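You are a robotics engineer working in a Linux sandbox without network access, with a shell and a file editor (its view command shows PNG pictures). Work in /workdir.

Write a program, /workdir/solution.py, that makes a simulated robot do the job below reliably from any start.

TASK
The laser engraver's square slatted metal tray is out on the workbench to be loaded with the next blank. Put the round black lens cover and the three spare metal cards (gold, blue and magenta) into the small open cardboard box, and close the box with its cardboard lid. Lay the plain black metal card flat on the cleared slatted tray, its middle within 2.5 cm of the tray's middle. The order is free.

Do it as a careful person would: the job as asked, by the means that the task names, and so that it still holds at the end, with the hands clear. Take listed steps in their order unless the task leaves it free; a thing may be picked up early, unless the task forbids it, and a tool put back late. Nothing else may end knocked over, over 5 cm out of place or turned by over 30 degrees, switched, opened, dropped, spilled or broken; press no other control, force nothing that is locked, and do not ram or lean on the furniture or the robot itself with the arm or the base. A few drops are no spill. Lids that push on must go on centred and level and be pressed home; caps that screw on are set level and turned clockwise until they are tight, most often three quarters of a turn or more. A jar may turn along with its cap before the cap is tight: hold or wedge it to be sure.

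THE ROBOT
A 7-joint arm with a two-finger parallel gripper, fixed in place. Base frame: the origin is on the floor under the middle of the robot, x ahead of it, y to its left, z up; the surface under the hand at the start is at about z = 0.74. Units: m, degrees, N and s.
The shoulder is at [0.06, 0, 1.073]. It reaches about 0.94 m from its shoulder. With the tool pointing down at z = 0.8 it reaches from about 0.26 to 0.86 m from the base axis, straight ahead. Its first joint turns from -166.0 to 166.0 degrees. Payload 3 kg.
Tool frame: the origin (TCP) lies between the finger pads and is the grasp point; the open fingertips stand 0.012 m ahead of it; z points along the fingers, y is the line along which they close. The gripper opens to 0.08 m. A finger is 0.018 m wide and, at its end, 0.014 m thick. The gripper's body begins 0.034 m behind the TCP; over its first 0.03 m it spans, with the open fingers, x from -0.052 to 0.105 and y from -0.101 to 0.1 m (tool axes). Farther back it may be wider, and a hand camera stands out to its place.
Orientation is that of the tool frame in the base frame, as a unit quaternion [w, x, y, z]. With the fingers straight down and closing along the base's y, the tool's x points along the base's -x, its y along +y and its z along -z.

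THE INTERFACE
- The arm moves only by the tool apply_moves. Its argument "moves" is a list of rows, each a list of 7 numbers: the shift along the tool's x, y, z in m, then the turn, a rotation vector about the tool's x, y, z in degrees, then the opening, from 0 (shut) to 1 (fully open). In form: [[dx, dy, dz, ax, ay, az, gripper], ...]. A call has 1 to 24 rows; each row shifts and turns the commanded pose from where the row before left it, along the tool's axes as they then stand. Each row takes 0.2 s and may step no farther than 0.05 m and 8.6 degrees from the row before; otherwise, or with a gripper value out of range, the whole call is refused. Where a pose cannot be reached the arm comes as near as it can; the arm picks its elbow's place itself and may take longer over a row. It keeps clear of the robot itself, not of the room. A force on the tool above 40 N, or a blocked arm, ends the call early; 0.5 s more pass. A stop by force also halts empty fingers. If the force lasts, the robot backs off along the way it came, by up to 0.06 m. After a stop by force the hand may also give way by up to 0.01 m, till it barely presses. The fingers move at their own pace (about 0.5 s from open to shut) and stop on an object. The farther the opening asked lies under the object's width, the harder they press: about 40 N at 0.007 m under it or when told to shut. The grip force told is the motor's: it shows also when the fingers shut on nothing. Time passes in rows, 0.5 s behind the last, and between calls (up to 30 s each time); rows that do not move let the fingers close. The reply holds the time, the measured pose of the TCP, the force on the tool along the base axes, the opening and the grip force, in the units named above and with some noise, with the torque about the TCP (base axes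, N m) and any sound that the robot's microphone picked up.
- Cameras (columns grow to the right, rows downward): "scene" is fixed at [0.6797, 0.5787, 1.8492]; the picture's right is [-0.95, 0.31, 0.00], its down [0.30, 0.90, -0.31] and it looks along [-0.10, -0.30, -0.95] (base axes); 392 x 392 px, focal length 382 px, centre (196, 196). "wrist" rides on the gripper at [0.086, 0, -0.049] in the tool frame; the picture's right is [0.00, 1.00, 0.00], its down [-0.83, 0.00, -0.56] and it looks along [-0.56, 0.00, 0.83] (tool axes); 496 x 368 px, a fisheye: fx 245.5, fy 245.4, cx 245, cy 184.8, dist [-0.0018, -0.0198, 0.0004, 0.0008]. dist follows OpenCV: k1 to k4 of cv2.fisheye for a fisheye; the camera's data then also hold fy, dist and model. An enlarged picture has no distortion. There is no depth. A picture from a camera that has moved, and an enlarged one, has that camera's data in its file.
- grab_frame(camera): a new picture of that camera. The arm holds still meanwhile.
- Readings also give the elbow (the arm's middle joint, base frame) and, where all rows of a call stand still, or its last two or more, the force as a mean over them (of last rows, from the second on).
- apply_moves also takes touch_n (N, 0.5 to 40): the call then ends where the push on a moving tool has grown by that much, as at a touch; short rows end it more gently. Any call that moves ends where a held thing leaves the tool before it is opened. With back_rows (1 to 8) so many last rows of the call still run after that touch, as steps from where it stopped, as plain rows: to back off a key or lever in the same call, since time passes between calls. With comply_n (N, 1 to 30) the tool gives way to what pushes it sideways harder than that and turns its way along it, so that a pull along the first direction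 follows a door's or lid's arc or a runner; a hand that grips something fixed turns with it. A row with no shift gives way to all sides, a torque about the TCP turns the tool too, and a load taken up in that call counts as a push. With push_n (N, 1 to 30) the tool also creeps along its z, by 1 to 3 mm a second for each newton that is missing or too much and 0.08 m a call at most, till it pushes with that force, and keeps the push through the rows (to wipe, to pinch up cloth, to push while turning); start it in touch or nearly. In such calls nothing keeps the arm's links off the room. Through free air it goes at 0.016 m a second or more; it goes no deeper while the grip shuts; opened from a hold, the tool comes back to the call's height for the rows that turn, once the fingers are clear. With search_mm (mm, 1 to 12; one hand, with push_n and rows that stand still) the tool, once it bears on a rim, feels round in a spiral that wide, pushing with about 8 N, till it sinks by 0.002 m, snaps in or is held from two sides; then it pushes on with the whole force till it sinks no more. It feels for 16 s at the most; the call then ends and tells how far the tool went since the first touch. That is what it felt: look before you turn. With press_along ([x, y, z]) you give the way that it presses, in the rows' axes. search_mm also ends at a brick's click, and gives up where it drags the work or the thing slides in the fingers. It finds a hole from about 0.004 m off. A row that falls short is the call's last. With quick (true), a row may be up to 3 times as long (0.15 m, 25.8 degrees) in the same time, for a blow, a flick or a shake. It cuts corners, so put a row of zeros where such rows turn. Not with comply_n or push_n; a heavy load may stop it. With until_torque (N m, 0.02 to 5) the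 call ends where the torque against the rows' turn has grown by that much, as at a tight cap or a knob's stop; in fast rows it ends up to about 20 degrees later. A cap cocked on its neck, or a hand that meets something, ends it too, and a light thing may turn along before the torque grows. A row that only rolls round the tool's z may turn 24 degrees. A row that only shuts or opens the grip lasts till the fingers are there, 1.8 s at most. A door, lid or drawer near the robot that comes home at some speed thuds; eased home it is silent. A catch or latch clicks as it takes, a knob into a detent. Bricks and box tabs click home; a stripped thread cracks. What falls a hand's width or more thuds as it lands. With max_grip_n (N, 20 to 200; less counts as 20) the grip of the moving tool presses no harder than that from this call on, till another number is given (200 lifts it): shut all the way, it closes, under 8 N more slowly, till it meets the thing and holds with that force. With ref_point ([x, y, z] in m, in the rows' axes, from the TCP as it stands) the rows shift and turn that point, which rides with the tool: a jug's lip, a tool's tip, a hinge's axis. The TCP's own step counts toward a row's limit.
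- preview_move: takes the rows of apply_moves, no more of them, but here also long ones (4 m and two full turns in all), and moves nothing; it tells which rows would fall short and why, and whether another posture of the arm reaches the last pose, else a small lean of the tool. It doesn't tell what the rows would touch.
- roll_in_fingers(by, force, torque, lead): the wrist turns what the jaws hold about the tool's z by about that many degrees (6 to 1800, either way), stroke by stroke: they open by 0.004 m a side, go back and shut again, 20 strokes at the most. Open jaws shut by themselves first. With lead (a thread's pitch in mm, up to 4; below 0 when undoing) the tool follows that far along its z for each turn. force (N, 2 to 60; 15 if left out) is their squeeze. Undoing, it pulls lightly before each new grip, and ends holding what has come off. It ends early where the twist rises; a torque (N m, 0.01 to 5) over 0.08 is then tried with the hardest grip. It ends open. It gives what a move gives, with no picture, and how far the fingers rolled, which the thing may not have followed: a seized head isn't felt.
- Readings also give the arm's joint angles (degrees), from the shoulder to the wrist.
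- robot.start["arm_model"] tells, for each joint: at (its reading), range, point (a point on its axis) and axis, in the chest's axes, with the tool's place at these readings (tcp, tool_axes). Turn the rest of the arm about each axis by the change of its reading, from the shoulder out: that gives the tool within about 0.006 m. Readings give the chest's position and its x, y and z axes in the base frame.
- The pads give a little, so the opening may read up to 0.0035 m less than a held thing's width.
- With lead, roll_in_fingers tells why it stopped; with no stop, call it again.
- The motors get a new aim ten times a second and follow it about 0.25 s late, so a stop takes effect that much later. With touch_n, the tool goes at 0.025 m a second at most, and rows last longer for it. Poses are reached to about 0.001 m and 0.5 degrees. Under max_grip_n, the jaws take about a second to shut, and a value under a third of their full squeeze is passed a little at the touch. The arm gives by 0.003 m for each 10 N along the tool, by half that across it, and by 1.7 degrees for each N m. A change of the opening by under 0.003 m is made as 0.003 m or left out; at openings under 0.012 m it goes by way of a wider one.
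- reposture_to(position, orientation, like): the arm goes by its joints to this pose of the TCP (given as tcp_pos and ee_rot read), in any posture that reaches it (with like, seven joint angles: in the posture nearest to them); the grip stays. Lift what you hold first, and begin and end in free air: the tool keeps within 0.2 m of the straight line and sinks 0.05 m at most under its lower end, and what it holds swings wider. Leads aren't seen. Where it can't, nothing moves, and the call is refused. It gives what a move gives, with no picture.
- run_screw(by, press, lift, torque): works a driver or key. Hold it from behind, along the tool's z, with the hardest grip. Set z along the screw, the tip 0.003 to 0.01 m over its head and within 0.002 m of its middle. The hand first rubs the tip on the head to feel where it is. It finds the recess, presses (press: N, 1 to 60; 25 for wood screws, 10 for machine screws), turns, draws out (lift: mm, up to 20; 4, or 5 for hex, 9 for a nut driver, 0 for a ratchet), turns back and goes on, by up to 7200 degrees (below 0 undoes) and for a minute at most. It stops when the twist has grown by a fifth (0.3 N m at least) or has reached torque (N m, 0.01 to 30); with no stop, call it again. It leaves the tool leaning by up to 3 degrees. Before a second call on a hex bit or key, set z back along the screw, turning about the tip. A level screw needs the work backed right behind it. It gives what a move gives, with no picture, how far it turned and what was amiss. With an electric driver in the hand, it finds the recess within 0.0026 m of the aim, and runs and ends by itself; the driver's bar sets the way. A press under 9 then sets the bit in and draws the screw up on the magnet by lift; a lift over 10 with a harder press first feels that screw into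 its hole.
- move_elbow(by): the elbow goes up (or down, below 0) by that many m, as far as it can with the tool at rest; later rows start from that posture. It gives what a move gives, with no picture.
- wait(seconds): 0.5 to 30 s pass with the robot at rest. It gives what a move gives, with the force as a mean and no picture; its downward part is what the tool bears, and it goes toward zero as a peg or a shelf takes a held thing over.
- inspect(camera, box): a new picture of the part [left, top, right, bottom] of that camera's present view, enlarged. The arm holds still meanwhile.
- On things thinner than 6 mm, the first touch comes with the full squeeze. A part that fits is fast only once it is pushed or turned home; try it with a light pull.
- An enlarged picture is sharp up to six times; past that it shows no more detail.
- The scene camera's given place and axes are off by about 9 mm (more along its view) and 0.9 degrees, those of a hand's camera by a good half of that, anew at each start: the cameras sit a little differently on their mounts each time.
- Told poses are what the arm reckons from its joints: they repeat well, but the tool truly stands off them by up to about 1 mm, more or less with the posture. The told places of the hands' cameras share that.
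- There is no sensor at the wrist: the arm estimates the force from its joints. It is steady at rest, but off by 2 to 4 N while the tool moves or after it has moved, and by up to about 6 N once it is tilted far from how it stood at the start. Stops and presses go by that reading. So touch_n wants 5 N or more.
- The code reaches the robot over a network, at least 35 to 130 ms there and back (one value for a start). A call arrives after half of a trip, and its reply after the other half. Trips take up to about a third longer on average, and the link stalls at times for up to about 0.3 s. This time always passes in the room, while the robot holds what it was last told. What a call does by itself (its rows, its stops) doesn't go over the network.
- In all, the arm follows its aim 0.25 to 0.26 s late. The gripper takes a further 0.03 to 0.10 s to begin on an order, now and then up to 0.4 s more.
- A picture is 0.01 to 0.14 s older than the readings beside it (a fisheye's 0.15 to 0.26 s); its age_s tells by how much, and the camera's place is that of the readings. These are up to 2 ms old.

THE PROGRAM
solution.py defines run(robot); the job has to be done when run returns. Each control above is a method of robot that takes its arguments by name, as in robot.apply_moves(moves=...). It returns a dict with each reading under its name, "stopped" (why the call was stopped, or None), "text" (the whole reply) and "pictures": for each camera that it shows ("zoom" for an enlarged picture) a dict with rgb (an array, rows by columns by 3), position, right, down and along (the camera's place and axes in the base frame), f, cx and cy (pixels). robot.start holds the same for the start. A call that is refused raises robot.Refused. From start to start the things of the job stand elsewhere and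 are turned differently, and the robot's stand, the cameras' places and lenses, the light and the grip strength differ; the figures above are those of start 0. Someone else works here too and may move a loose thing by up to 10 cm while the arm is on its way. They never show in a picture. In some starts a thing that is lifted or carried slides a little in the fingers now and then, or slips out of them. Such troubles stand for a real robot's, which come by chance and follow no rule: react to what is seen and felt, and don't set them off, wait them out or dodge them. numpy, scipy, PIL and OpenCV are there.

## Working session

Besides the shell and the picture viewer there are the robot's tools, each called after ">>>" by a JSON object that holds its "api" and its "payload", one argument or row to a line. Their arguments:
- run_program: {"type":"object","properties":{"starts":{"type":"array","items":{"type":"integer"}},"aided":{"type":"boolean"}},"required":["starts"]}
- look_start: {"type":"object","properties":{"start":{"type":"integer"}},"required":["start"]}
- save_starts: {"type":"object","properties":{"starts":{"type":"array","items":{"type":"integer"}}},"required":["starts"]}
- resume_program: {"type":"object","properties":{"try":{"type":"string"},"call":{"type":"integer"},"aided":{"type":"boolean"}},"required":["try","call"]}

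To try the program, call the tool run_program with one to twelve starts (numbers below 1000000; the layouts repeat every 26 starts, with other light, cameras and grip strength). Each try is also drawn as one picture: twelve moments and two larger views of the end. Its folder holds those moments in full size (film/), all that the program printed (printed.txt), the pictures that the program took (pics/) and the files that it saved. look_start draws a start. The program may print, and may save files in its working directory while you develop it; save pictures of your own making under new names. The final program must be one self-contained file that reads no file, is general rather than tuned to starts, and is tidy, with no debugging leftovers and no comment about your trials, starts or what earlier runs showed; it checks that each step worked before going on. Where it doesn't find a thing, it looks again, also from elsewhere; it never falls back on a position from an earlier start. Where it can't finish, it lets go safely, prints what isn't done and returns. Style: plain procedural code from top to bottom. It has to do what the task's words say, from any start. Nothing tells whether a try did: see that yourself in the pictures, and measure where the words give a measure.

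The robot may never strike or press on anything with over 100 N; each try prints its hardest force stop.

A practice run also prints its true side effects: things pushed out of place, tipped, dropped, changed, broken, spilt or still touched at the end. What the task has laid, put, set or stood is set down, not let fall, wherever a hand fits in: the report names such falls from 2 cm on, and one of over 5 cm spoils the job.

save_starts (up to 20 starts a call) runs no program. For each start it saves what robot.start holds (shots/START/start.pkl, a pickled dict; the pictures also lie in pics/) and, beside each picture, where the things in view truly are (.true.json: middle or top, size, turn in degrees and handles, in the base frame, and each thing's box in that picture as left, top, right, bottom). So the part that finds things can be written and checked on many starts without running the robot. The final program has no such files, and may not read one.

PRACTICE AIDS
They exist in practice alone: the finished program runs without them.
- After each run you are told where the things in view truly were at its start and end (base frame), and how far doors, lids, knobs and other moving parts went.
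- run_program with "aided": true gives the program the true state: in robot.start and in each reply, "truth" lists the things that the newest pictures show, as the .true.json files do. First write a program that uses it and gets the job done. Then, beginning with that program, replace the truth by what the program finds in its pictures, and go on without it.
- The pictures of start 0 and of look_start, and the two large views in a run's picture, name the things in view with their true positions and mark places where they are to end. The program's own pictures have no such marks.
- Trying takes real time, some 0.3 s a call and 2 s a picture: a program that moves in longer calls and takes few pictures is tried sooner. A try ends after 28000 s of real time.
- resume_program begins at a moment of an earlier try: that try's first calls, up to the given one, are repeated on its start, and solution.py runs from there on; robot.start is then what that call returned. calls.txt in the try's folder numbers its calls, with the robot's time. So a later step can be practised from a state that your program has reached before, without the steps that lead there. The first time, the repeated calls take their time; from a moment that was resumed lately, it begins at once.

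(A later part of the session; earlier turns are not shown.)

```bash
cd /workdir && cat src/c_spot.py src/d_motion.py
```

```text
def disc(metres, cell):
    return cv2.getStructuringElement(cv2.MORPH_ELLIPSE, (int(metres / cell) | 1,) * 2)


def roughness(grey, cell):
    """How fast the brightness changes, per millimetre."""
    grey = cv2.GaussianBlur(grey, (0, 0), 0.0012 / cell)
    return np.hypot(*np.gradient(grey)) * (0.001 / cell)


def likeness(name, rgb, cell, floor):
    """For each cell of a top view, how much it looks like that thing, from 0 to 1."""
    hue, saturation, value = cv2.split(cv2.cvtColor(rgb, cv2.COLOR_RGB2HSV))
    if name in HUES:
        low, high = HUES[name]
        return (ramp(hue, low - 4, low) * ramp(hue, high + 4, high) * ramp(saturation, 0.18, 0.34)
                * ramp(value, 0.06, 0.14))
    colourless = ramp(saturation * value, 0.25, 0.15)
    if name == 'black card':
        value = cv2.morphologyEx(value, cv2.MORPH_CLOSE, disc(0.014, cell))
        return colourless * ramp(np.log(value + 1e-3), np.log(0.42), np.log(0.2 if floor == BENCH else 0.09))
    if name == 'cover':
        return colourless * ramp(value, 0.7, 0.5) * ramp(roughness(value, cell), 0.012, 0.004)
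    grey = colourless * ramp(cv2.morphologyEx(value, cv2.MORPH_OPEN, disc(0.014, cell)), 0.85, 0.65)
    striped = cv2.morphologyEx(ramp(roughness(value, cell), 0.003, 0.009), cv2.MORPH_CLOSE, disc(0.01, cell))
    return grey * striped if cell < 0.003 else grey


def stencil(name, yaw, cell):
    """Weights that give the mean within a thing's outline less the mean just outside it."""
    length, width, _ = SIZE[name]
    margin = 0.02 if length > 0.1 else 0.01
    reach = int((np.hypot(length, width) / 2 + 1.5 * margin) / cell)
    x, y = cell * np.mgrid[-reach:reach + 1, -reach:reach + 1][::-1]
    c, s, _ = heading(yaw)
    beyond = np.maximum(np.abs(c * x + s * y) - length / 2, np.abs(c * y - s * x) - width / 2)
    if name == 'cover':
        beyond = np.hypot(x, y) - length / 2 + 0.002
    inside = ramp(beyond, cell / 2, -cell / 2)
    ring = ramp(beyond, margin + cell / 2, margin - cell / 2) - inside
    if name in ('box', 'tray'):
        inside *= beyond > -0.02
    return inside / inside.sum() - ring / ring.sum()


def spot(name, views, centre, span, cell, floor=BENCH):
    """The best matches of a thing that lies on that floor, as (score, place, yaw), best first."""
    height = floor + SIZE[name][2] * (0.7 if name in ('box', 'tray') else 1)
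    layers = []
    for view in views:
        rgb, valid, places = top_view(view, centre, span + SIZE[name][0], height, cell)
        layers.append(np.where(valid > 0, likeness(name, rgb, cell, floor), -1))
    layer = np.max(layers, 0)
    layer[layer < 0] = 0.3
    yaws = np.arange(0, {'cover': 1}.get(name, 180 if name in CARDS else 90), 2 if cell < 0.003 else 10)
    scores = np.array([cv2.filter2D(layer, -1, stencil(name, yaw, cell)) for yaw in yaws])
    best = scores.max(0)
    best[np.linalg.norm(places[..., :2] - centre[:2], axis=2) > span] = 0
    found = []
    for _ in range(4):
        at = np.unravel_index(best.argmax(), best.shape)
        found.append((float(best[at]), flat(places[at]), float(yaws[scores[:, at[0], at[1]].argmax()])))
        best[np.linalg.norm(places - places[at], axis=2) < 0.08] = 0
    return found


def is_plain(view, place, yaw):
    """Whether a cardboard square shows one even face, as the lid does and the open box does not."""
    x, y = np.meshgrid(np.linspace(-0.058, 0.058, 24), np.linspace(-0.058, 0.058, 24))
    points = place + x[..., None] * heading(yaw) + y[..., None] * heading(yaw + 90) + UP * (BENCH + 0.018)
    shade = np.log(sample(view['rgb'], project(view, points))[..., 0] + 0.05)
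    terms = np.c_[np.ones(x.size), x.ravel(), y.ravel()]
    return np.mean(np.abs(shade.ravel() - terms @ np.linalg.lstsq(terms, shade.ravel(), rcond=None)[0])) < 0.08


def outline(view, centre, axes, size):
    """Points on the silhouette of a block in its own frame, with the edge's direction and the way outward."""
    eye, half = (view['position'] - centre) @ axes, np.array(size) / 2
    points = []
    for along, signs in itertools.product(range(3), itertools.product((-1, 1), repeat=2)):
        across = [(along + 1) % 3, (along + 2) % 3]
        facing = signs * eye[across] > half[across]
        if facing[0] != facing[1]:
            outward = np.zeros(3)
            outward[across] = signs
            for step in np.arange(0.004 - half[along], half[along] - 0.003, 0.004):
                points.append([outward * half + np.eye(3)[along] * step, np.eye(3)[along], outward])
    return np.moveaxis(np.array(points), 1, 0)


def cardboard_edges(view, centre, axes, size, reach):
    """Silhouette points of a cardboard block, their normals in the picture, where the edge is seen along those,
    and how many points were in view."""
    points, along, outward = outline(view, centre, axes, size)
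    pixels, ahead, outside = (project(view, centre + (points + 1e-4 * way) @ axes.T) for way in (0, along, outward))
    normals = (ahead - pixels)[:, ::-1] * (1, -1)
    normals /= np.linalg.norm(normals, axis=1, keepdims=True) + 1e-12
    normals *= np.sign(np.sum(normals * (outside - pixels), 1, keepdims=True))
    offsets = np.arange(-reach - 3, reach + 3.1, 0.5)
    lines = pixels[:, None] + offsets[:, None] * normals[:, None]
    rgb = sample(view['rgb'], lines)
    tint = ((rgb[..., 0] - rgb[..., 2]) / (rgb.sum(2) + 0.1)).clip(0, 0.25)
    tint *= (rgb[..., 1] > rgb[..., 2] - 0.05)
    drop = cv2.filter2D(tint, -1, np.array([[1, 2, 3, 3, 2, 0, -2, -3, -3, -2, -1]]) / 11)[:, 5:-5]
    peak = drop[:, 1:-1].argmax(1) + 1
    before, at, after = (drop[np.arange(len(peak)), peak + k] for k in (-1, 0, 1))
    shift = offsets[5 + peak] + 0.25 * np.clip((before - after) / np.minimum(before - 2 * at + after, -1e-6), -1, 1)
    in_view = sample(view['valid'], pixels[:, None], cv2.INTER_NEAREST)[:, 0] > 0
    keep = in_view & (at > 0.06)
    return points[keep], normals[keep], (np.sum(pixels * normals, 1) + shift)[keep], in_view.sum()


def fit_block(views, size, pose_of, start, leeway, reaches=(14, 7, 3, 2), with_mount=False):
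    """Fit pose_of(values) -> (centre, axes) to a cardboard block's outline, and the camera's mount too if asked.
    Gives the values and the share of the visible outline that agrees. Blur may move all edges in a little."""
    count, mount = len(start), S['mount']
    first = np.r_[start, 0.3, mount if with_mount else []]
    scale = np.r_[leeway, 0.15, ([0.006] * 3 + [0.012] * 3) * with_mount]

    def misses(steps, edges):
        values = first + steps * scale
        S['mount'] = values[count + 1:] if with_mount else mount
        centre, axes = pose_of(values[:count])
        return np.concatenate([np.sum(project(view, centre + points @ axes.T) * normals, 1) - seen - values[count]
                               for view, (points, normals, seen, _) in zip(views, edges)] + [steps])

    steps, miss, edges = np.zeros(len(first)), [], []
    for reach in reaches:
        edges = [cardboard_edges(view, *pose_of((first + steps * scale)[:count]), size, reach) for view in views]
        steps = least_squares(misses, steps, args=(edges,), loss='cauchy', f_scale=reach / 4, max_nfev=20).x
        miss = misses(steps, edges)[:-len(steps)]
    return (first + steps * scale)[:count], np.sum(np.abs(miss) < 1) / max(30, sum(edge[3] for edge in edges))


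def fit_standing(name, views, place, yaw, **options):
    """The exact (place, yaw) of the box or the lid standing on the bench, and how well its outline agrees."""
    def pose_of(values):
        return flat(values) + UP * (BENCH + SIZE[name][2] / 2), turned(UP, values[2])

    values, agreement = fit_block(views, SIZE[name], pose_of, [*place[:2], yaw], (0.02, 0.02, 10), **options)
    return flat(values), values[2], agreement


def bench_edge(views, yaws, near=SHOULDER, leeway=1.0):
    """An edge of the bench, as the longest straight step from dark to bright that passes near a point: which of those
    yaws its inward normal has, and its offset along that."""
    cell, points, slopes = 0.002, [], []
    for view in views:
        rgb, valid, places = top_view(view, view['position'], 0.4, BENCH, cell)
        down, across = np.gradient(ramp(rgb.min(2), 0.45, 0.85))
        keep = (cv2.erode(valid, disc(0.01, cell)) > 0) & (np.hypot(down, across) > 0.03)
        points.append(places[keep])
        slopes.append(np.c_[across[keep], down[keep], 0 * down[keep]])
    points, slopes = np.vstack(points), np.vstack(slopes)
    offsets, lines = np.arange(-2000, 2000) / 1000, []
    for yaw in yaws:
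        normal = heading(yaw)
        votes = np.bincount(np.round(1000 * (points @ normal + 2)).astype(int), slopes @ normal, len(offsets))
        votes = np.convolve(votes, [1, 2, 3, 4, 3, 2, 1], 'same')
        votes[np.abs(offsets - near @ normal) > leeway] = -np.inf
        lines.append((votes.max(), yaw, offsets[votes.argmax()]))
    return max(lines)[1:]


def depth(places):
    """How far behind the bench's front edge."""
    return places @ heading(S['edge'][0]) - S['edge'][1]


def within(places, centre, yaw, half_length, half_width):
    return (np.abs((places - centre) @ turned(UP, yaw))[..., :2] < (half_length, half_width)).all(-1)


def last_seen(name):
    """Where a thing was last seen; one not seen yet counts as being at the robot."""
    return S['seen'][name][0] if name in S['seen'] else SHOULDER


def covers(name, places, margin=0.0):
    """Whether those places lie in the footprint of a thing where it was last seen."""
    if name not in S['seen']:
        return np.zeros(np.shape(places)[:-1], bool)
    return within(places, *S['seen'][name], SIZE[name][0] / 2 + margin, SIZE[name][1] / 2 + margin)


def floor_under(name, place):
    """The height of what a card or the cover lies on at that place."""
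    below = [SIZE[other][2] for other in ('tray', 'lid') if SIZE[name][0] < 0.1 and covers(other, place)]
    return BENCH + max(below, default=0)


def clutter(view, name):
    """Places round a thing that are not bare bench, and places where something tall may stand."""
    cell = 0.003
    rgb, valid, places = top_view(view, last_seen(name), 0.3, BENCH, cell)
    _, saturation, value = cv2.split(cv2.cvtColor(rgb, cv2.COLOR_RGB2HSV))
    coloured = (saturation > 0.3) & (value > 0.15)
    busy = (coloured | (value < 0.45) | (roughness(value, cell) > 0.012)) & (cv2.erode(valid, disc(0.012, cell)) > 0)
    low = cv2.dilate(coloured.astype(np.uint8), disc(0.04, cell)) > 0
    for other in ('tray', 'black card', 'cover'):
        low |= covers(other, places, 0.025)
    low |= covers('box', places, 0.035)
    tall = cv2.morphologyEx((busy & ~low & (depth(places) > 0.03)).astype(np.uint8), cv2.MORPH_OPEN, disc(0.01, cell))
    eye = view['position']
    tall = places[tall > 0] + (eye - places[tall > 0]) * 0.04 / (eye[2] - BENCH)
    return places[busy & ~covers(name, places, 0.007)], tall


# ---------------------------------------------------------------- moving

def measured():
    w, x, y, z = S['reply']['ee_rot']
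    return np.array(S['reply']['tcp_pos'], float), Rotation.from_quat([x, y, z, w]).as_matrix()


def holding():
    return S['reply']['finger_force'] > 3 and S['reply']['width'] > 0.008


def move(place=None, axes=None, width=None, step=0.045, turn=8, rest=0, **options):
    """One straight move from the pose last aimed at. Gives the reason why it stopped early, or None."""
    start, now = S['aim']
    place = start if place is None else place
    axes = now if axes is None else axes
    shift, spin = place - start, Rotation.from_matrix(now.T @ axes).as_rotvec()
    count = int(max(1, np.ceil(np.linalg.norm(shift) / step), np.ceil(np.degrees(np.linalg.norm(spin)) / turn)))
    widths = np.broadcast_to(S['width'] if width is None else width, count if np.ndim(width) == 0 else len(width))
    count, S['width'] = len(widths), widths[-1]
    rows = []
    for opening in widths / 0.08:
        rows.append([*(now.T @ shift / count), *np.degrees(spin / count), opening])
        now = now @ Rotation.from_rotvec(spin / count).as_matrix()
    rows = np.array(rows + [[0] * 6 + rows[-1][6:]] * rest).tolist()
    for first in range(0, len(rows), 24):
        S['reply'] = S['robot'].apply_moves(moves=rows[first:first + 24], **options)
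        if S['reply']['stopped']:
            break
    stopped = S['reply']['stopped']
    if not stopped:
        S['aim'] = place, axes
    elif 'touch_n' in options:
        S['aim'] = start + shift * ((measured()[0] - start) @ shift) / (shift @ shift), axes
    else:
        S['aim'] = measured()
    return stopped


def go(place=None, axes=None, width=None, **options):
    """A move that has to arrive."""
    for _ in range(2):
        stopped = move(place, axes, width, **options)
        if stopped:
            raise Trouble(f'the arm {stopped}')
        (place, axes), (here, here_axes) = S['aim'], measured()
        if np.linalg.norm(here - place) < 0.004 and Rotation.from_matrix(here_axes.T @ axes).magnitude() < 0.035:
            return
        S['aim'], width = (here, here_axes), None
    raise Trouble('the arm cannot reach a pose')


def shift_by(way, **options):
    go(S['aim'][0] + way, **options)


def feel_down(lowest, force=5):
    """Lower the hand till it touches, its tips to that height at most. Gives the height that the tips came to.
    The force reading wanders, so an early touch counts only if a second push gets no farther."""
    tips = np.inf
    for _ in range(6):
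        for height, step in ((lowest + 0.009, 0.004), (lowest, 0.0015)):
            goal = flat(S['aim'][0]) + UP * (height + TIP)
            if S['aim'][0][2] > goal[2] and move(goal, step=step, touch_n=force):
                break
        before, tips = tips, measured()[0][2] - TIP
        if tips < lowest + 0.0055 or tips > before - 0.0015:
            break
    return tips


def reaching(place, yaw):
    """Fingers down at that yaw, leaning outward as far as the distance calls for."""
    lean = np.interp(radius(place), [0.775, 0.82, 0.845, 0.865], [0, 10, 20, 30])
    return turned(heading(bearing(place) + 90), -lean) @ pointing_down(yaw)


def reposture(place, axes, like):
    """Go to a pose by the joints, in the posture nearest to those angles."""
    orientation = np.roll(Rotation.from_matrix(axes).as_quat(), 1)
    S['reply'] = S['robot'].reposture_to(position=place.tolist(), orientation=orientation.tolist(),
                                         like=[float(angle) for angle in like])
    S['aim'] = measured() if S['reply']['stopped'] else (place, axes)


def unroll_wrist():
    """Bring a wrist that was rolled over for the lid back to its plain posture, well above the bench."""
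    here = S['aim'][0]
    place = SHOULDER + min(radius(here), 0.55) * heading(bearing(here)) + UP * (BENCH + 0.25)
    move(flat(here) + UP * max(here[2], BENCH + 0.16))
    move(place, rest=1)
    try:
        reposture(place, pointing_down(bearing(here)), [bearing(here), 5, 0, 125, 0, 50, 0])
    except S['robot'].Refused:
        S['aim'] = measured()


def travel(place, axes, width=None, **options):
    """Go over the things on the bench to a pose, turning the wrist the way that keeps clear of its stop."""
    S['aim'] = measured()
    if abs(S['reply']['joint angles'][4]) > 75:
        unroll_wrist()
    here, now = S['aim']
    clear = BENCH + 0.12
    if here[2] < clear - 0.01:
        go(flat(here) + UP * clear)
    above = flat(place) + UP * max(place[2], clear)
    if Rotation.from_matrix(now.T @ axes).magnitude() > 2:
        middle = (S['aim'][0] + above) / 2
        go(middle, reaching(middle, bearing(middle)), width)
    if place[2] < clear:
        go(above, axes, width, rest=1)
        S['aim'] = measured()
    go(place, axes, width, **options)


def grab(camera='wrist'):
    return make_view(S['robot'].grab_frame(camera=camera)['pictures'][camera])


def look_at(place, height=0.2, turn=0, ahead=0.6):
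    """A hand picture from that height over the bench, with the place so many camera heights ahead of the camera."""
    yaw = bearing(place) + turn
    offset = flat(place) - heading(yaw) * (ahead * (height + 0.049) - 0.086) - SHOULDER
    offset *= np.clip(np.linalg.norm(offset), 0.27, 0.73) / np.linalg.norm(offset)
    travel(SHOULDER + offset + UP * (BENCH + height), pointing_down(yaw), rest=2)
    if abs((S['reply']['elbow'] - SHOULDER) @ heading(bearing(SHOULDER + offset) + 90)) > 0.08:
        S['robot'].move_elbow(by=0.3)
        go(rest=2)
    return grab()
```

```bash
cd /workdir && cat src/e_find.py src/f_flat.py
```

```text
# ---------------------------------------------------------------- finding things

def survey():
    """Wide views of the work area: the hand camera from three sides, and the scene camera past the arm."""
    views = []
    for side in (35, 0, -35):
        yaw = S['ahead'] + side
        travel(SHOULDER + 0.52 * heading(yaw) + UP * (BENCH + 0.36), pointing_down(yaw), 0.08, rest=1)
        views += [grab(), grab('scene')] if side else [grab()]
    return views


def guesses(name, views):
    """Places where wide views show something like that thing, likeliest first."""
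    found = []
    for view in views:
        for score, place, yaw in spot(name, [view], SHOULDER + 0.45 * heading(S['ahead']), 0.7, 0.004):
            if score > 0.4 and radius(place) < 0.97 and is_that(name, view, place, yaw):
                found.append((score - 2 * max(0, radius(place) - 0.8), place, yaw))
    places = []
    for _, place, yaw in sorted(found, key=lambda guess: -guess[0]):
        if all(distance(place, other) > 0.06 for other, _ in places):
            places.append((place, yaw))
    return places[:3]


def is_that(name, view, place, yaw):
    """Tell apart things that look alike."""
    if 'edge' in S and depth(place) < -0.02:
        return False
    if name in ('box', 'lid'):
        return is_plain(view, place, yaw) == (name == 'lid')
    return name == 'tray' or not covers('box', place, -0.01)


def confirm(name, guess):
    """Look closely for a thing round a guessed place. Gives the view if it is there, and notes where it lies."""
    views = []
    for turn in (0, 0, 60, -60):
        view = look_at(guess, turn=turn)
        views = views[-1:] + [view] if name == 'black card' else [view]
        found = [match for match in spot(name, views, guess, 0.13, 0.0015, floor_under(name, guess))
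                 if match[0] > 0.2 and is_that(name, view, *match[1:])]
        if not found:
            if name == 'black card' and turn == 0:
                continue
            return None
        score, place, yaw = found[0]
        if floor_under(name, place) != floor_under(name, guess):
            score, place, yaw = spot(name, views, place, 0.03, 0.0015, floor_under(name, place))[0]
        if name in ('box', 'lid'):
            place, yaw, score = fit_standing(name, views, place, yaw)
        moved, guess = distance(place, guess), place
        enough = 0.78 if name in CARDS else 0.52 if name == 'tray' else 0.6
        if name == 'black card' and covers('tray', place):
            enough = 0.42
        elif name in S['lifted'] and turn < 0 and distance(place, last_seen(name)) < 0.08:
            enough = 0.6        # what has slipped may lie aslant
        if moved < 0.04 and score > enough:
            S['seen'][name] = place, yaw
            return view
    return None


def find(name):
    """Find a thing where it was last seen, or else anywhere. Gives its place, its yaw and the view of it."""
    view = confirm(name, last_seen(name)) if name in S['seen'] else None
    if view is None:
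        for place, _ in guesses(name, survey()):
            view = view or confirm(name, place)
    if view is None:
        raise Missing(f'the {name} is not to be seen')
    return (*S['seen'][name], view)


def get_bearings():
    """Note roughly where everything lies, true up the hand camera on the lid, and find the bench's front edge."""
    wide = survey()
    for name in ('box', 'lid', 'tray', 'cover', *CARDS):
        for guess in guesses(name, wide)[:1]:
            S['seen'][name] = guess
    for _ in range(3):
        if 'lid' not in S['seen']:
            find('lid')
        place, yaw = S['seen']['lid']
        views = [look_at(place, *pose) for pose in ((0.14, -75, 0.55), (0.3, -35, 0.15), (0.22, 0, 0.8),
                                                    (0.14, 75, 0.55), (0.2, 0, 0.6))]
        _, place, yaw = spot('lid', views[-1:], place, 0.13, 0.002)[0]
        place, yaw, agreement = fit_standing('lid', views, place, yaw, with_mount=True, reaches=(24, 12, 6, 3, 2))
        if agreement > 0.7:
            S['seen']['lid'] = place, yaw
            break
        S['mount'] = np.zeros(6)
        del S['seen']['lid']
    S['edge'] = bench_edge([view for view in wide if view['fisheye']], S['ahead'] + np.arange(-45, 45, 0.25))
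    return 'lid' in S['seen']


# ---------------------------------------------------------------- the cards and the cover

def drag(place, floor, way):
    """Slide a flat thing along by pressing the fingertips on it at that place."""
    travel(place + UP * (floor + 0.05), reaching(place, bearing(place)), 0.014)
    if feel_down(floor - 0.004) < floor + 0.025:
        move(rest=2, push_n=6)
        move(S['aim'][0] + way, step=0.003, push_n=6)
    S['aim'] = measured()
    shift_by(UP * 0.03)


def corners(name, yaw):
    """The ways from a thing's middle to its corners."""
    return np.array(list(itertools.product((-0.5, 0.5), (-0.5, 0.5), [0]))) * SIZE[name] @ turned(UP, yaw).T


def rests_on_lid(name, place, yaw):
    return name in CARDS and covers('lid', place + np.linspace(0, corners(name, yaw), 4)).any()


def plan_grasp(name, place, yaw, view, must_slide):
    """The shortest slide after which the hand has room at a thing, then the point and the yaw to take it by; where
    there is no room, the least crowded. A card on the lid is not slid without need, as the lid would go along."""
    busy, tall = clutter(view, name)
    if floor_under(name, place) > BENCH and not must_slide:
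        busy = busy[:0]
    length, width, _ = SIZE[name]
    on_lid = rests_on_lid(name, place, yaw)
    if name == 'cover':
        holds = [(0, bearing(place) + turn) for turn in (0, 30, -30, 60, -60, 90)]
    else:
        holds = [(along, nearest(yaw, bearing(place), 180))
                 for along in (0, -0.012, 0.012, -0.02, 0.02) + (-0.03, 0.03) * int(on_lid)]
    slides = [] if must_slide else [np.zeros(3)]
    if must_slide or not on_lid:
        slides += [far * heading(bearing(place) + turn) for far in (0.03, 0.045, 0.06, 0.08, 0.1, 0.12)
                   for turn in (180, 150, 210, 120, 240, 90, 270, 45, 315, 0)]
    crowded = []
    for slide in slides:
        spare = 0.008 * slide.any()
        covered = slide.any() * within(busy, place + slide, yaw, length / 2, width / 2).sum()
        for along, grasp_yaw in holds[:1] if slide.any() else holds:
            point = place + slide + along * heading(grasp_yaw)
            fingers = point + np.outer((-1, 1), heading(grasp_yaw + 90)) * (width / 2 + 0.014)
            if (radius(point) > REACH - 2 * spare or depth(fingers).min() < 0.008 + spare
                    or slide.any() and depth(point) < 0.05):
                continue
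            at_fingers = within(busy, point, grasp_yaw, 0.011 + spare, width / 2 + 0.023 + spare).sum()
            at_hand = within(tall, point, grasp_yaw, 0.045 + spare, 0.104 + spare).sum()
            if covered < 6 and at_fingers < 3 and at_hand < 6:
                return slide, point, grasp_yaw
            crowded.append((slide.any(), covered + at_fingers + at_hand, (slide, point, grasp_yaw)))
    if crowded:
        return min(crowded, key=lambda plan: plan[:2])[2]
    return heading(bearing(place)) * -0.05 * (radius(place) > REACH), place, holds[0][1]


def press_point(name, place, yaw):
    """Where to press on a thing to slide it: within reach, and near the low corner of a card that leans on the lid."""
    if rests_on_lid(name, place, yaw):
        return place + 0.7 * max(corners(name, yaw), key=lambda way: distance(place + way, last_seen('lid')))
    return place - heading(bearing(place)) * np.clip(radius(place) - 0.8, 0, 0.018)


def open_fingers(width):
    """Ease the fingertips off what they stand on, and open them."""
    for _ in range(3):
        move(S['aim'][0] + UP * 0.0007)
        if not move(width=width, rest=2):
            break


def pick(name):
    """Take a card or the cover by its edges. Gives where its middle is from the TCP, along the hand's yaw."""
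    failures = slides = 0
    for _ in range(10):
        before = last_seen(name)
        if name == 'cover' and 'tray' in S['seen']:
            confirm('tray', last_seen('tray'))
        place, yaw, view = find(name)
        floor = floor_under(name, place)
        failures *= distance(place, before) < 0.015
        slide, point, grasp_yaw = plan_grasp(name, place, yaw, view, must_slide=failures == 3)
        if slide.any() and (slides < 4 or radius(point) > REACH):
            drag(press_point(name, place, yaw), floor + SIZE[name][2], slide)
            S['seen'][name] = place + slide, yaw
            failures, slides = 0, slides + 1
            continue
        width = SIZE[name][1]
        travel(point - slide + UP * (floor + 0.065), pointing_down(grasp_yaw, 1), width + 0.012)
        if feel_down(floor - 0.004) < floor + 0.005:
            touched = S['aim'][0]
            if name in CARDS:
                move(width=width + np.array([0.0085, 0.005, 0.0005]), rest=1)
                move(S['aim'][0] - UP * 0.002)
                move(width=width - SQUEEZE, rest=3)
            else:
                move(width=width - np.array([0, 0.005]), rest=3)
            if holding() and abs(S['reply']['width'] - width) < 0.004:
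                S['held'], S['picked'] = name, (flat(touched), grasp_yaw)
                S['lifted'].add(name)
                return (place + slide - point) @ heading(grasp_yaw)
            move(touched)
            open_fingers(width + 0.012)
        failures += 1
    raise Trouble(f'the {name} cannot be picked up')


def carry(place, axes=None):
    """Move with a card or the cover in the hand, and note where it fell if it is lost on the way."""
    try:
        go(place, axes, step=0.025, turn=5, rest=1)
    finally:
        S['seen'][S['held']] = flat(measured()[0]), 0.0
    if not holding():
        raise Trouble(f'the {S["held"]} slipped from the fingers')


def carry_to(point, yaw, over=RIM):
    """Carry low, just over that height, and keep to the clear front of the bench on the way."""
    height = UP * (over + 0.008 + TIP)
    carry(flat(S['aim'][0]) + height)
    back = depth(point) - max(0.12, min(depth(S['aim'][0]), 0.2))
    via = point - heading(S['edge'][0]) * back if back > 0.05 else (flat(S['aim'][0]) + point) / 2
    carry(via + height, pointing_down(bearing(via)))
    carry(point + height, reaching(point, yaw))


def release():
    """Open the fingers off a thing that has been set down, and draw them up."""
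    open_fingers(SIZE[S.pop('held')][1] + 0.007)
    shift_by(UP * 0.06, step=0.02)


def shove(wall, yaw, height, end, turn=0):
    """Push the middle of a straight wall along that yaw to its end place, with the two open fingers side by side,
    and steer it round by that turn on the way."""
    start = wall - heading(yaw) * 0.017
    axes = reaching(start, nearest(yaw, bearing(start) - turn / 2, 180))
    travel(start + UP * (RIM + 0.04), axes, 0.08)
    if feel_down(height) > height + 0.003:
        raise Trouble('the fingers found no room beside what they were to push')
    shift_by(heading(yaw) * 0.008, step=0.004)
    go(end - heading(yaw + turn) * 0.009 + UP * S['aim'][0][2], turned(UP, turn) @ axes, step=0.006, turn=2)
    shift_by(-heading(yaw + turn) * 0.004)
    shift_by(UP * 0.05)


def find_box():
    """Find the open box. Draw it nearer by the inside of its front wall if it is out of reach, or if the thing last
    brought to it has shoved it away."""
    for _ in range(3):
        place, yaw, view = find('box')
        yaw = nearest(yaw, bearing(place), 90)
        ahead, aside, _ = (place - S.pop('approached', place)) @ turned(UP, yaw)
        if 0.01 < ahead < 0.11 and abs(aside) < 0.02:
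            S['shifted'] += heading(yaw) * ahead
        shoved = S['shifted'] @ heading(yaw)
        if radius(place) < 0.805 and shoved < 0.015:
            break
        pull = -heading(yaw) * max(shoved, (radius(place) - 0.795) / np.cos(np.radians(yaw - bearing(place))))
        wall = place - heading(yaw) * (SIZE['box'][0] / 2 - 0.002)
        shove(wall, yaw + 180, RIM - 0.012, wall + pull)
        S['shifted'] += pull
        S['seen']['box'], S['doubted'] = (place + pull, yaw), SHOULDER
    return place, yaw, view


def check_box(box, yaw):
    """See past the held thing that the box still stands there, and give its exact place and yaw.
    Where the box was found unmoved after a doubt, the doubt is not raised again."""
    place, seen_yaw, agreement = fit_standing('box', [grab()], box, yaw)
    if agreement > 0.42 and distance(place, box) < 0.008:
        return place, seen_yaw
    if distance(box, S['doubted']) < 0.004:
        return box, yaw
    S['doubted'] = box
    raise Trouble('the box is not where it was')


def clear_rim(name, box, yaw, view):
    """If a card that slipped leans on the box's near wall, take it by its edges and move it off to its lower side.
    Gives whether it did."""
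    cell, wall = 0.0015, box - heading(yaw) * SIZE['box'][0] / 2
    rgb, _, places = top_view(view, wall, 0.08, RIM, cell)
    ahead, aside, _ = ((places[likeness(name, rgb, cell, RIM) > 0.5] - wall) @ turned(UP, yaw)).T
    at_wall = (np.abs(ahead) < 0.008) & (np.abs(aside) < 0.06)
    if at_wall.sum() < 60:
        return False
    way = heading(yaw) * np.sign(np.median(ahead))
    point = wall + way * 0.015 + heading(yaw + 90) * np.clip(np.median(aside[at_wall]), -0.014, 0.014)
    travel(point + UP * (RIM + 0.06), pointing_down(yaw), 0.07)
    feel_down(BENCH + 0.014)
    move(width=SIZE[name][1] + np.array([0.01, 0.005, 0.0005, -SQUEEZE]), rest=3)
    taken = holding()
    if taken:
        move(S['aim'][0] + way * 0.04 + UP * 0.002, step=0.005)
        S['seen'][name] = point + way * 0.06, yaw
    open_fingers(0.066)
    shift_by(UP * 0.06, step=0.02)
    return taken


def card_has_tilted():
    """Whether the held card no longer lies level, going by how long it looks along the middle of the hand."""
    cell, view, (place, axes) = 0.001, grab(), measured()
    x, y = np.meshgrid(np.arange(-0.1, 0.08, cell), np.arange(-0.01, 0.011, cell))
    rgb = sample(view['rgb'], project(view, place + np.dstack([x, y, np.full_like(x, TIP - 0.001)]) @ axes.T))
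    return not 0.068 < cell * np.median(np.sum(likeness(S['held'], rgb, cell, RIM) > 0.5, 1)) < 0.115


def lower_into_box(box, yaw, along):
    """Bring the held thing squarely over the near wall, and set it down. This goes in stages with a look in between,
    since a thing that has tilted in the fingers would shove the box."""
    carry_to(box - heading(yaw) * (along + 0.125), yaw)
    if S['held'] in CARDS and S['tilts'] < 3 and card_has_tilted():
        S['tilts'] += 1
        raise Trouble(f'the {S["held"]} has tilted in the fingers')
    S['approached'] = box
    looks = (0.075, 0.038) if S['held'] == 'cover' else (0.038,)
    for back in (*looks, np.clip(radius(box) - 0.765, 0, 0.014)):
        point = box - heading(yaw) * (along + back)
        carry(point + UP * S['aim'][0][2], reaching(point, yaw))
        if back in looks:
            check_box(box, yaw)
    if feel_down(BENCH) > BENCH + 0.022:
        raise Trouble(f'the {S["held"]} does not go down into the box')
    release()


def stow(name):
    """Put a card or the cover into the box, unless it lies there already."""
    box, yaw, view = find_box()
    if name in S['lifted'] - S['stowed'] - {'cover'} and clear_rim(name, box, yaw, view):
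        return False
    if spot(name, [view], box, 0.05, 0.0015, BENCH + 0.003)[0][0] > 0.35:
        S['stowed'].add(name)
        return True
    try:
        along = pick(name)
    except Missing:
        if name in S['stowed']:
            return True
        raise
    lower_into_box(box, yaw, along)
    S['stowed'].add(name)
    return False


def lay_black_card():
    """Lay the black card on the middle of the tray, unless it lies there already."""
    tray, yaw, _ = find('tray')
    if covers('tray', last_seen('black card'), 0.03) and distance(find('black card')[0], tray) < 0.015:
        return True
    along = pick('black card')
    yaw = nearest(yaw, bearing(tray), 90)
    carry_to(tray - heading(yaw) * along, yaw, BENCH + SIZE['tray'][2] + 0.002)
    if abs(feel_down(BENCH + 0.01) - BENCH - SIZE['tray'][2]) > 0.004:
        raise Trouble('the tray is not where it was')
    release()
    return False
```

```bash
cd /workdir && cat src/g_lid.py src/h_run.py; cat dev/debug.py; cat dev/sum.py; cat dev/v1.py
```

```text
# ---------------------------------------------------------------- the lid

def plan_lid(place, lid_yaw, box, box_yaw):
    """How to hold the lid so that the arm reaches both the pinch at the bench's edge and the pose over the box:
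    the lid's yaw at the edge (its present one if that nearly does), the corner to pinch (1 left, -1 right), the
    hand's yaw off the lid's, and the yaw of the lid over the box."""
    plans = []
    for swing, corner, turn in itertools.product(range(28, 46), (1, -1), range(-45, 46)):
        over_box = nearest(box_yaw, bearing(box) + swing - 5, 90)
        skew = bearing(box) + swing - over_box
        for lie in nearest(lid_yaw + turn - S['edge'][0], 0, 90) + np.array([0, -90, 90]):
            if -30 < skew < 46 and corner * skew < 3 and -2 < corner * lie < 55 and 4 < lie + skew < 40:
                yaw = S['edge'][0] + lie
                point = place + turned(UP, yaw) @ pinch_point(corner)
                wrist = point - heading(S['edge'][0]) * (depth(point) + OVERHANG) - heading(yaw + skew) * 0.245
                cramped = max(0, S['wrist room'] - radius(wrist))
                cost = abs(turn) + 3000 * cramped + abs(skew) / 50 + abs(lie + skew - 22) / 30 + abs(swing - 35) / 40
                plans.append((cost, yaw - turn * (abs(turn) < 3), corner, skew, over_box))
    if not plans:
        raise Trouble('no hold on the lid reaches the box')
    return min(plans)[1:]


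def pinch_point(corner):
    """Where the TCP holds the lid, in the lid's own frame: at a corner, with a rim under the finger both ways."""
    return np.array([0.006 - HALF_LID, corner * (HALF_LID - 0.008), 0])


def overhang(place, yaw, corner):
    return -depth(place + turned(UP, yaw) @ pinch_point(corner))


def in_the_way(places, margin):
    """How many of those places the box or the tray takes up."""
    return np.sum(covers('box', places, margin) | covers('tray', places, margin))


def footprint(place, yaw):
    return place + HALF_LID / 2 * np.mgrid[-2:3, -2:3, 0:1].reshape(3, -1).T @ turned(UP, yaw).T


def plan_push(place, yaw, wanted, corner, home, to_tray):
    """The push on one side of the lid that brings it nearest to the wanted yaw and overhang, and keeps it between its
    home and the tray. Gives what is then still amiss, and the push's yaw, the lid's end place and its turn, or None
    where no push helps."""
    askew = wanted - nearest(yaw, wanted, 90)

    def amiss(end, turn):
        aside = (end - home) @ to_tray
        return (abs(OVERHANG - overhang(end, wanted, corner)) + 3 * max(0, -aside, aside - 0.07)
                + 0.004 * abs(askew - turn))

    best, push = amiss(place, 0) - 0.002, None
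    for way in yaw + np.arange(0, 360, 90):
        fingers = place - heading(way) * (HALF_LID + 0.017) + np.outer((-0.047, 0.047), heading(way + 90))
        if radius(fingers.mean(0)) > REACH or in_the_way(fingers, 0.016):
            continue
        for length in np.arange(0.002, 0.2, 0.001):
            turn = np.clip(askew, -380 * length, 380 * length)
            end = place + heading(way + turn / 2) * length
            if (overhang(end, wanted, corner) > max(OVERHANG + 0.001, overhang(place, wanted, corner))
                    or in_the_way(footprint(end, yaw + turn), 0.008)):
                break
            if (amiss(end, turn) < best and (end - home) @ to_tray > -0.008
                    and depth(end) < max(0.14, depth(place) - 0.05)):
                best, push = amiss(end, turn), (way, end, turn)
    return best, push


def plan_drag(place, yaw, wanted, corner, home, to_tray):
    """Where to drag a lid that no push helps: along a clear line, to a place from which a push does."""
    def cost(end):
        bumps = sum(in_the_way(footprint(on_the_way, yaw), 0.004) for on_the_way in np.linspace(place, end, 6)[1:])
        return plan_push(end, yaw, wanted, corner, home, to_tray)[0] + 0.02 * bumps - 0.3 * depth(end)

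    return min((home + heading(S['edge'][0]) * (behind - depth(home)) + to_tray * aside
                for behind in (0.11, 0.085, 0.06) for aside in (0.025, 0.0, 0.06)), key=cost)


def measure_edges(place, view):
    """Measure the bench's front edge before the lid anew. Gives the inward normal and the offset of its side edge."""
    inward = S['edge'][0]
    foot = place - heading(inward) * depth(place)
    close = look_at(foot + heading(inward) * 0.06, 0.2, inward - bearing(foot) - 75, 0.3)
    S['edge'] = bench_edge([close], inward + np.arange(-1.5, 1.6, 0.25), foot, 0.02)
    side = inward + 90 * np.sign((last_seen('tray') - place) @ heading(inward + 90))
    return heading(side), bench_edge([view, close], [side], place - 0.2 * heading(side), 0.17)[1]


def bring_lid_to_edge(box, box_yaw):
    """Slide the lid, too wide for the fingers, till one corner stands out over the bench's front edge."""
    home = end = SHOULDER
    for _ in range(12):
        place, yaw, view = find('lid')
        if distance(place, end) > 0.04:
            home, (to_tray, side) = place, measure_edges(place, view)
        wanted, corner, skew, over_box = plan_lid(place, yaw, box, box_yaw)
        if abs(nearest(yaw, wanted, 90) - wanted) < 0.5 and abs(overhang(place, wanted, corner) - OVERHANG) < 0.004:
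            return place, wanted, corner, skew, over_box
        breadth = HALF_LID * np.abs(heading(wanted - S['edge'][0])).sum()
        home = home + to_tray * max(0, side + breadth + 0.012 - home @ to_tray)
        _, push = plan_push(place, yaw, wanted, corner, home, to_tray)
        if push:
            way, end, turn = push
            shove(place - heading(way) * HALF_LID, way, BENCH + 0.005, end - heading(way + turn) * HALF_LID, turn)
        else:
            end, turn = plan_drag(place, yaw, wanted, corner, home, to_tray), 0
            drag(place, BENCH + SIZE['lid'][2], end - place)
        S['seen']['lid'] = end, yaw + turn
    raise Trouble('the lid cannot be brought to the edge')


def hold_lid_at(point, where, lid_axes, **options):
    """Move the hand so that this point of the held lid comes to that place, with the lid turned so."""
    pinch, hand_axes = S['grip']
    go(where + lid_axes @ (pinch - point), lid_axes @ hand_axes, **options)
    if abs(S['reply']['width'] - S['pinched']) > 0.0006:
        raise Trouble('the lid has tipped in the fingers')


def pinch_lid(place, yaw, corner, skew):
    """Pinch the lid's free corner with the hand level."""
    hand_axes = turned(UP, skew) @ np.array([[0, 0, 1], [1, 0, 0], [0, 1, 0.0]])
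    axes = turned(UP, yaw) @ hand_axes
    point = place + turned(UP, yaw) @ pinch_point(corner) + UP * (BENCH + SIZE['lid'][2] / 2)
    before = point - axes[:, 2] * 0.035
    reposture(before + UP * 0.18, axes, [bearing(before) - 25, 30, 0, 130, 110, 80, -90])
    try:
        go(before + UP * 0.11, axes, 0.045, step=0.03)
        go(before, step=0.005, touch_n=10)
    except Trouble:
        S['wrist room'] += 0.025
        raise
    if not move(point, step=0.005, touch_n=10):
        move(width=0.02, rest=2)
        move(width=0.0, rest=3)
    if not (holding() and abs(S['reply']['width'] - SIZE['lid'][2]) < 0.004):
        back_off()
        raise Trouble('the fingers missed the lid')
    S.update(held='lid', picked=(point, axes), grip=(pinch_point(corner), hand_axes), pinched=S['reply']['width'])


def back_off():
    """Open the level hand, and draw it back and up."""
    move(width=0.045, rest=2)
    shift_by(-S['aim'][1][:, 2] * 0.035, step=0.01)
    shift_by(UP * 0.18)


def put_lid_back(point, axes):
    """Lay the held lid down where it was pinched."""
    height = UP * (BENCH + 0.17)
    go(flat(S['aim'][0]) + height, step=0.01)
    go(flat(point) + height, axes, step=0.02, turn=3)
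    go(point + UP * 0.11, step=0.02)
    move(point, step=0.005, touch_n=10)


def lid_has_slid(centre, axes, box, box_yaw):
    """Whether the scene camera sees the held lid elsewhere than in that pose, going by its outline beside the box."""
    view = grab('scene')
    hidden = project(view, np.vstack([box + UP * height + corners('box', box_yaw) for height in (BENCH, RIM)]))
    cv2.fillConvexPoly(view['valid'], cv2.convexHull(np.round(hidden).astype(np.int32)), 0)
    slide, agreement = fit_block([view], SIZE['lid'], lambda v: (centre + axes @ flat(v), axes @ turned(UP, v[2])),
                                 np.zeros(3), (0.005, 0.005, 4), reaches=(5, 3, 2))
    return agreement < 0.4 or np.hypot(*slide[:2]) > 0.007 or abs(slide[2]) > 4


def release_lid(yaw):
    """Let the lid's near end down on the lower finger, then draw that out."""
    del S['held']
    move(width=np.arange(0.0165, 0.067, 0.0033))
    move(S['aim'][0] - heading(yaw) * 0.035, step=0.003)
    move(S['aim'][0] - heading(yaw) * 0.02 + UP * 0.07, step=0.02)


def hook_lid(place, yaw, corner, box, over_box):
    """Carry the lid nose down to the box, nest a far corner on the box's corner, and let it down."""
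    low = -corner
    nose = np.array([HALF_LID - 0.002, low * (HALF_LID - 0.002), -SIZE['lid'][2] / 2])
    start = place + turned(UP, yaw) @ nose * (1, 1, 0)
    *box_in_scene, clearly = fit_standing('box', [grab('scene')], box, over_box)

    def at_corner(box, yaw, ahead, aside, up, roll):
        half = SIZE['box'][0] / 2
        return (box + turned(UP, yaw) @ (half + ahead, low * (half + aside), RIM + up),
                turned(UP, yaw) @ turned((1, 0, 0), -low * roll) @ turned((0, 1, 0), PITCH))

    def over_corner(*pose, **options):
        hold_lid_at(nose, *at_corner(box, over_box, *pose), **options)

    hover = 0.009, 0.008, 0.05, 0
    hold_lid_at(nose, start + UP * (BENCH + 0.012), turned(UP, yaw), step=0.006)
    hold_lid_at(nose, start + UP * (RIM + 0.05), turned(UP, yaw) @ turned((0, 1, 0), PITCH), step=0.014, turn=3)
    over_corner(*hover, step=0.02, turn=3, rest=2)
    S['aim'] = measured()
    box, over_box = check_box(box, over_box)
    where, axes = at_corner(*box_in_scene, *hover)
    if clearly > 0.8 and S['slides'] < 3 and lid_has_slid(where - axes @ nose, axes, *box_in_scene):
        S['slides'] += 1
        raise Trouble('the lid has slid in the fingers')
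    over_corner(0.009, 0.008, 0.012, 6, step=0.008, turn=2)
    over_corner(0.009, 0.008, -0.01, 6, step=0.004)
    over_corner(0.0, 0.008, -0.01, 6, step=0.003)
    over_corner(0.0, 0.0, -0.01, 6, step=0.003)
    over_corner(-0.005, -0.004, -0.01, 6, step=0.002)
    over_corner(-0.005, -0.003, -0.01, 0, turn=1.5)
    over_corner(-0.007, -0.002, -0.011, 0, step=0.002, rest=1)
    S['seen']['box'], S['lid on'] = (box + turned(UP, over_box) @ (-0.007, -0.004 * low, 0), over_box), True
    release_lid(over_box)


def draw_lid(box, yaw):
    """With one finger against the box's wall and the other on the lid, shut the hand a little: this draws the lid
    against that yaw across the box, till its rim drops over the wall. Gives where the box then stands."""
    lean, opening = 28, 0.078
    axes = turned(UP, yaw) @ turned((0, 1, 0), -lean) @ pointing_down(-90)
    across = heading(yaw) * np.cos(np.radians(lean)) + UP * np.sin(np.radians(lean))
    lower_tip = box - heading(yaw) * (SIZE['box'][0] / 2 + 0.004) + UP * (RIM - 0.024)
    point = lower_tip - axes[:, 2] * TIP + across * opening / 2
    travel(point + UP * 0.05, axes, opening)
    on_the_rim = feel_down(point[2] - TIP - 0.007) > point[2] - TIP + 0.012
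    if not on_the_rim:
        move(S['aim'][0] - UP * 0.0007, rest=1)
        move(S['aim'][0] + UP * 0.0132 * across[2], width=opening - 0.0033 * np.arange(1, 9))
    shift_by(UP * 0.04 - heading(yaw) * 0.012, step=0.01)
    return box + heading(yaw) * (-0.009 if on_the_rim else 0.007)


def lid_height(point):
    """How far the lid's top at that point stands above where it belongs."""
    travel(point + UP * (RIM + 0.05), reaching(point, bearing(point)), 0.0)
    height = feel_down(RIM - 0.003, 8)
    shift_by(UP * 0.03)
    return height - (RIM + 0.004)


def close_box():
    """Lay the lid on the box if it is not there yet, draw it home, and feel whether it sits."""
    if not S['lid on']:
        box, box_yaw, _ = find_box()
        place, yaw, corner, skew, over_box = bring_lid_to_edge(box, box_yaw)
        pinch_lid(place, yaw, corner, skew)
        hook_lid(place, yaw, corner, box, over_box)
    box, yaw = S['seen']['box']
    S['seen']['box'] = draw_lid(box, yaw), yaw
    height = lid_height(last_seen('box'))
    S['lid on'] = height > -0.004
    return abs(height) < 0.003


def return_box():
    """Push the closed box back to where it stood, if it had to be drawn nearer."""
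    if np.linalg.norm(S['shifted']) > 0.025:
        box, yaw = S['seen']['box']
        yaw = nearest(yaw, bearing(box), 90)
        wall = box - heading(yaw) * HALF_LID
        shove(wall - heading(yaw) * 0.006, yaw, RIM - 0.015, wall - S['shifted'])
    return True


# ---------------------------------------------------------------- the job

def free_hand():
    """Set down whatever is still held: where it was picked up or, if that has failed, right below."""
    S['aim'] = measured()
    if S.get('held') == 'lid':
        if holding() and 'picked' in S:
            put_lid_back(*S.pop('picked'))
        elif holding():
            move(S['aim'][0] - UP * 0.15, step=0.005, touch_n=5)
        del S['held']
        back_off()
    elif 'held' in S:
        if holding() and 'picked' in S:
            carry_to(*S.pop('picked'))
        if holding():
            feel_down(BENCH - 0.004)
        release()


def park():
    """Bring the open hand up, clear of everything."""
    travel(SHOULDER + 0.4 * heading(S['ahead']) + UP * (BENCH + 0.3), pointing_down(S['ahead']), 0.08)
    return True


def achieve(step, *arguments, tries=10):
    """Repeat a step, each time with an empty hand, till it finds its work done."""
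    for _ in range(tries):
        try:
            free_hand()
            if step(*arguments):
                return True
        except (Trouble, S['robot'].Refused) as trouble:
            print(f'Trying again: {trouble}')
    return False


def run(robot):
    scene = make_view(robot.start['pictures']['scene'])
    gaze = scene['axes'][:, 2]
    work_area = scene['position'] + gaze * (BENCH - scene['position'][2]) / gaze[2]
    S.clear()
    S.update({
        'robot': robot,
        'reply': robot.start,           # the latest readings
        'width': 0.08,                  # the opening last commanded
        'ahead': bearing(work_area),
        'mount': np.zeros(6),           # shift and turn of the hand camera off its told place
        'seen': {},                     # the last known (place, yaw) of each thing
        'lifted': set(),                # things that have been in the fingers
        'stowed': set(),                # things that have gone into the box
        'shifted': np.zeros(3),         # how far the robot has moved the box
        'doubted': SHOULDER,            # where the box last seemed to have been moved from
        'wrist room': 0.265,            # wanted between the shoulder and the wrist of the level hand
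        'tilts': 0,                     # how often a card was seen to have tilted in the fingers
        'slides': 0,                    # how often the lid was seen to have slid in the fingers
        'lid on': False,
    })
    undone = []
    if achieve(get_bearings, tries=3):
        achieve(find, 'tray', tries=2)
        for name in ('magenta card', 'blue card', 'cover', 'gold card'):
            if not achieve(stow, name):
                undone.append(f'the {name} is not in the box')
        if not achieve(lay_black_card):
            undone.append('the black card is not on the tray')
        if len(S['stowed']) < 4 or not achieve(close_box, tries=9):
            undone.append('the box is not closed')
        elif not achieve(return_box, tries=1):
            undone.append('the box is not back in its place')
    else:
        undone.append('the whole job, as the things were not found')
    achieve(park, tries=3)
    print('Not done: ' + '; '.join(undone) if undone else 'Done.')


import functools, pickle, traceback
LOG = open('log.txt', 'w')
DEPTH = [0]
def fmt(x):
    if isinstance(x, dict): return 'V'
    if isinstance(x, np.ndarray): return 'R' if x.ndim > 1 or len(x) > 6 else '(' + ','.join('%.0f' % (1000 * v) for v in x) + ')'
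    if isinstance(x, (tuple, list)): return '[' + ' '.join(fmt(v) for v in x) + ']'
    if isinstance(x, (float, np.floating)): return '%.4g' % x
    return str(x)[:60]
def log(*a):
    print('%5.1f' % S['reply']['clock'], ' ' * DEPTH[0], *a, file=LOG, flush=True)
def traced(name, pre=False):
    f = globals()[name]
    @functools.wraps(f)
    def g(*a, **k):
        if pre: log(name, fmt(a))
        DEPTH[0] += 1
        try: r = f(*a, **k)
        except Exception as e:
            DEPTH[0] -= 1; log(name, 'RAISED', repr(e)[:150]); raise
        DEPTH[0] -= 1
        if not pre: log(name, fmt(a), '->', fmt(r))
        return r
    globals()[name] = g
for n in ('stow', 'lay_black_card', 'close_box', 'drag', 'shove', 'pinch_lid', 'hook_lid', 'draw_lid', 'free_hand', 'survey', 'release_lid', 'pick', 'put_lid_back', 'unroll_wrist'): traced(n, True)
for n in ('feel_down', 'fit_standing', 'plan_grasp', 'bench_edge', 'lid_height', 'plan_lid', 'clear_rim', 'plan_push', 'lid_has_slid', 'reposture', 'card_has_tilted'): traced(n)
_move, _grab, _confirm, _spot = move, grab, confirm, spot
def move(*a, **k):
    r = _move(*a, **k)
    if r and 'as much as was asked' not in r: log('STOP', r[:170], fmt(measured()[0]))
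    if 'out of reach' in S['reply']['text']: log('SHORT', [l[48:190] for l in S['reply']['text'].split('\n') if 'out of reach' in l], np.round(S['reply']['joint angles']), fmt(measured()[0]))
    if k.get('rest') == 3: log('grip', S['reply']['width'], S['reply']['finger_force'])
    return r
def spot(name, views, centre, span, cell, *a):
    r = _spot(name, views, centre, span, cell, *a)
    if cell < .003: log('spot', name, fmt(r[0]), '%.2f' % r[1][0])
    return r
_fit_block = fit_block
def fit_block(views, size, pose_of, start, *a, **k):
    r = _fit_block(views, size, pose_of, start, *a, **k)
    if not np.any(start): log('INHAND', np.round(r[0] * (1000, 1000, 1), 1), '%.2f' % r[1], fmt(pose_of(start)[0]))
    return r
_hold_lid_at = hold_lid_at
def hold_lid_at(*a, **k):
    try: _hold_lid_at(*a, **k)
    finally: log('WIDTH %.1f' % (1000 * (S['reply']['width'] - S['pinched'])))
SHOTS = []
def grab(camera='wrist'):
    r = S['robot'].grab_frame(camera=camera)
    S['truth'] = r.get('truth')
    SHOTS.append(dict(cam=r['pictures'][camera], truth=S['truth'], clock=S['reply']['clock'], aim=S['aim'], tool=measured(), mount=S['mount'].copy(), held=S.get('held'), grip=S.get('grip'), seen=dict(S['seen']), edge=S.get('edge'), ahead=S.get('ahead'), q=S['reply']['joint angles'], elbow=S['reply']['elbow']))
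    return make_view(r['pictures'][camera])
def confirm(name, guess):
    r = _confirm(name, guess)
    if r is None: log('confirm FAILED', name, fmt(guess))
    elif S.get('truth'):
        p, y = S['seen'][name]
        key = {'box': 'small', 'lid': 'box lid', 'tray': 'aluminium tray', 'cover': 'cover'}.get(name, 'metal card')
        T = [t for t in S['truth'] if key in t['name']]
        if T:
            t = min(T, key=lambda t: distance(t['centre'], p)); log('ERR', name, fmt((p - t['centre'])[:2]), '%.1f' % nearest(y - t['yaw'], 0, 90))
    return r
def tell(tag):
    r = S['robot'].grab_frame(camera='scene')
    if 'truth' in r: log('TRUE', tag, [(t['centre'], t['yaw'], t['tilt']) for t in r['truth'] if 'mailing' in t['name']])
def telling(name):
    f = globals()[name]
    def g(*a, **k):
        if 'truth' in S['robot'].start: tell('before ' + name)
        r = f(*a, **k)
        if 'truth' in S['robot'].start: tell('after ' + name); grab()
        return r
    globals()[name] = g
for n in ('pinch_lid', 'release_lid', 'draw_lid'): telling(n)
_run = run
def run(robot):
    try: _run(robot)
    finally:
        log('mount', fmt(S['mount']))
        pickle.dump(SHOTS, open('shots.pkl', 'wb'))
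import sys,glob,re,ast,numpy as np
for d in sorted(glob.glob('runs/%s_start*'%sys.argv[1]),key=lambda d:int(d.split('start')[1])):
    L=open(d+'/log.txt').read().split('\n'); out=[]; yaw=None
    for l in L:
        m=re.search(r'pinch_lid \[\S+ (\S+) (\S+) (\S+)\]',l)
        if m and 'TRUE' not in l: out.append('c%s sk%.0f'%(m[2],float(m[3]))); 
        m=re.search(r' release_lid \[([-\d.]+)\]',l)
        if m: yaw=float(m[1])
    for l in L:
        m=re.search(r'TRUE (before release_lid|after release_lid|after draw_lid) (.*)',l)
        if m and yaw is not None:
            T=ast.literal_eval(m[2])
            if len(T)==2:
                b,li=T; dd=(np.array(li[0])-b[0])*1000; c,s=np.cos(np.radians(yaw)),np.sin(np.radians(yaw))
                out.append('%s f%.0f l%.0f z%.0f y%d t%d'%({'before release_lid':'|held','after release_lid':'|rel','after draw_lid':'|draw'}[m[1]],dd[0]*c+dd[1]*s,dd[1]*c-dd[0]*s,li[0][2]*1000,(li[1]-b[1]+45)%90-45,li[2]))
    print(d.split('start')[1],*out,'H',[l.split('-> ')[1] for l in L if 'lid_height' in l and '->' in l],'shoves',sum(' shove [' in l for l in L),'drags',sum(' drag [' in l for l in L),'misses',sum(bool(re.search(r'grip \S+ [0-2]\.\d$',l)) for l in L))
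import sys,pickle; sys.path.insert(0,'dev')
from data import *
G=lib(); SH=pickle.load(open(sys.argv[1]+'/shots.pkl','rb'))
ts=[float(a) for a in sys.argv[2:]]
ims=[]
for t in ts:
    s=min([s for s in SH if s['cam']['rgb'].shape[1]==496],key=lambda s:abs(s['clock']-t)); ims.append(s['cam']['rgb'])
tile(ims,min(3,len(ims)))
```

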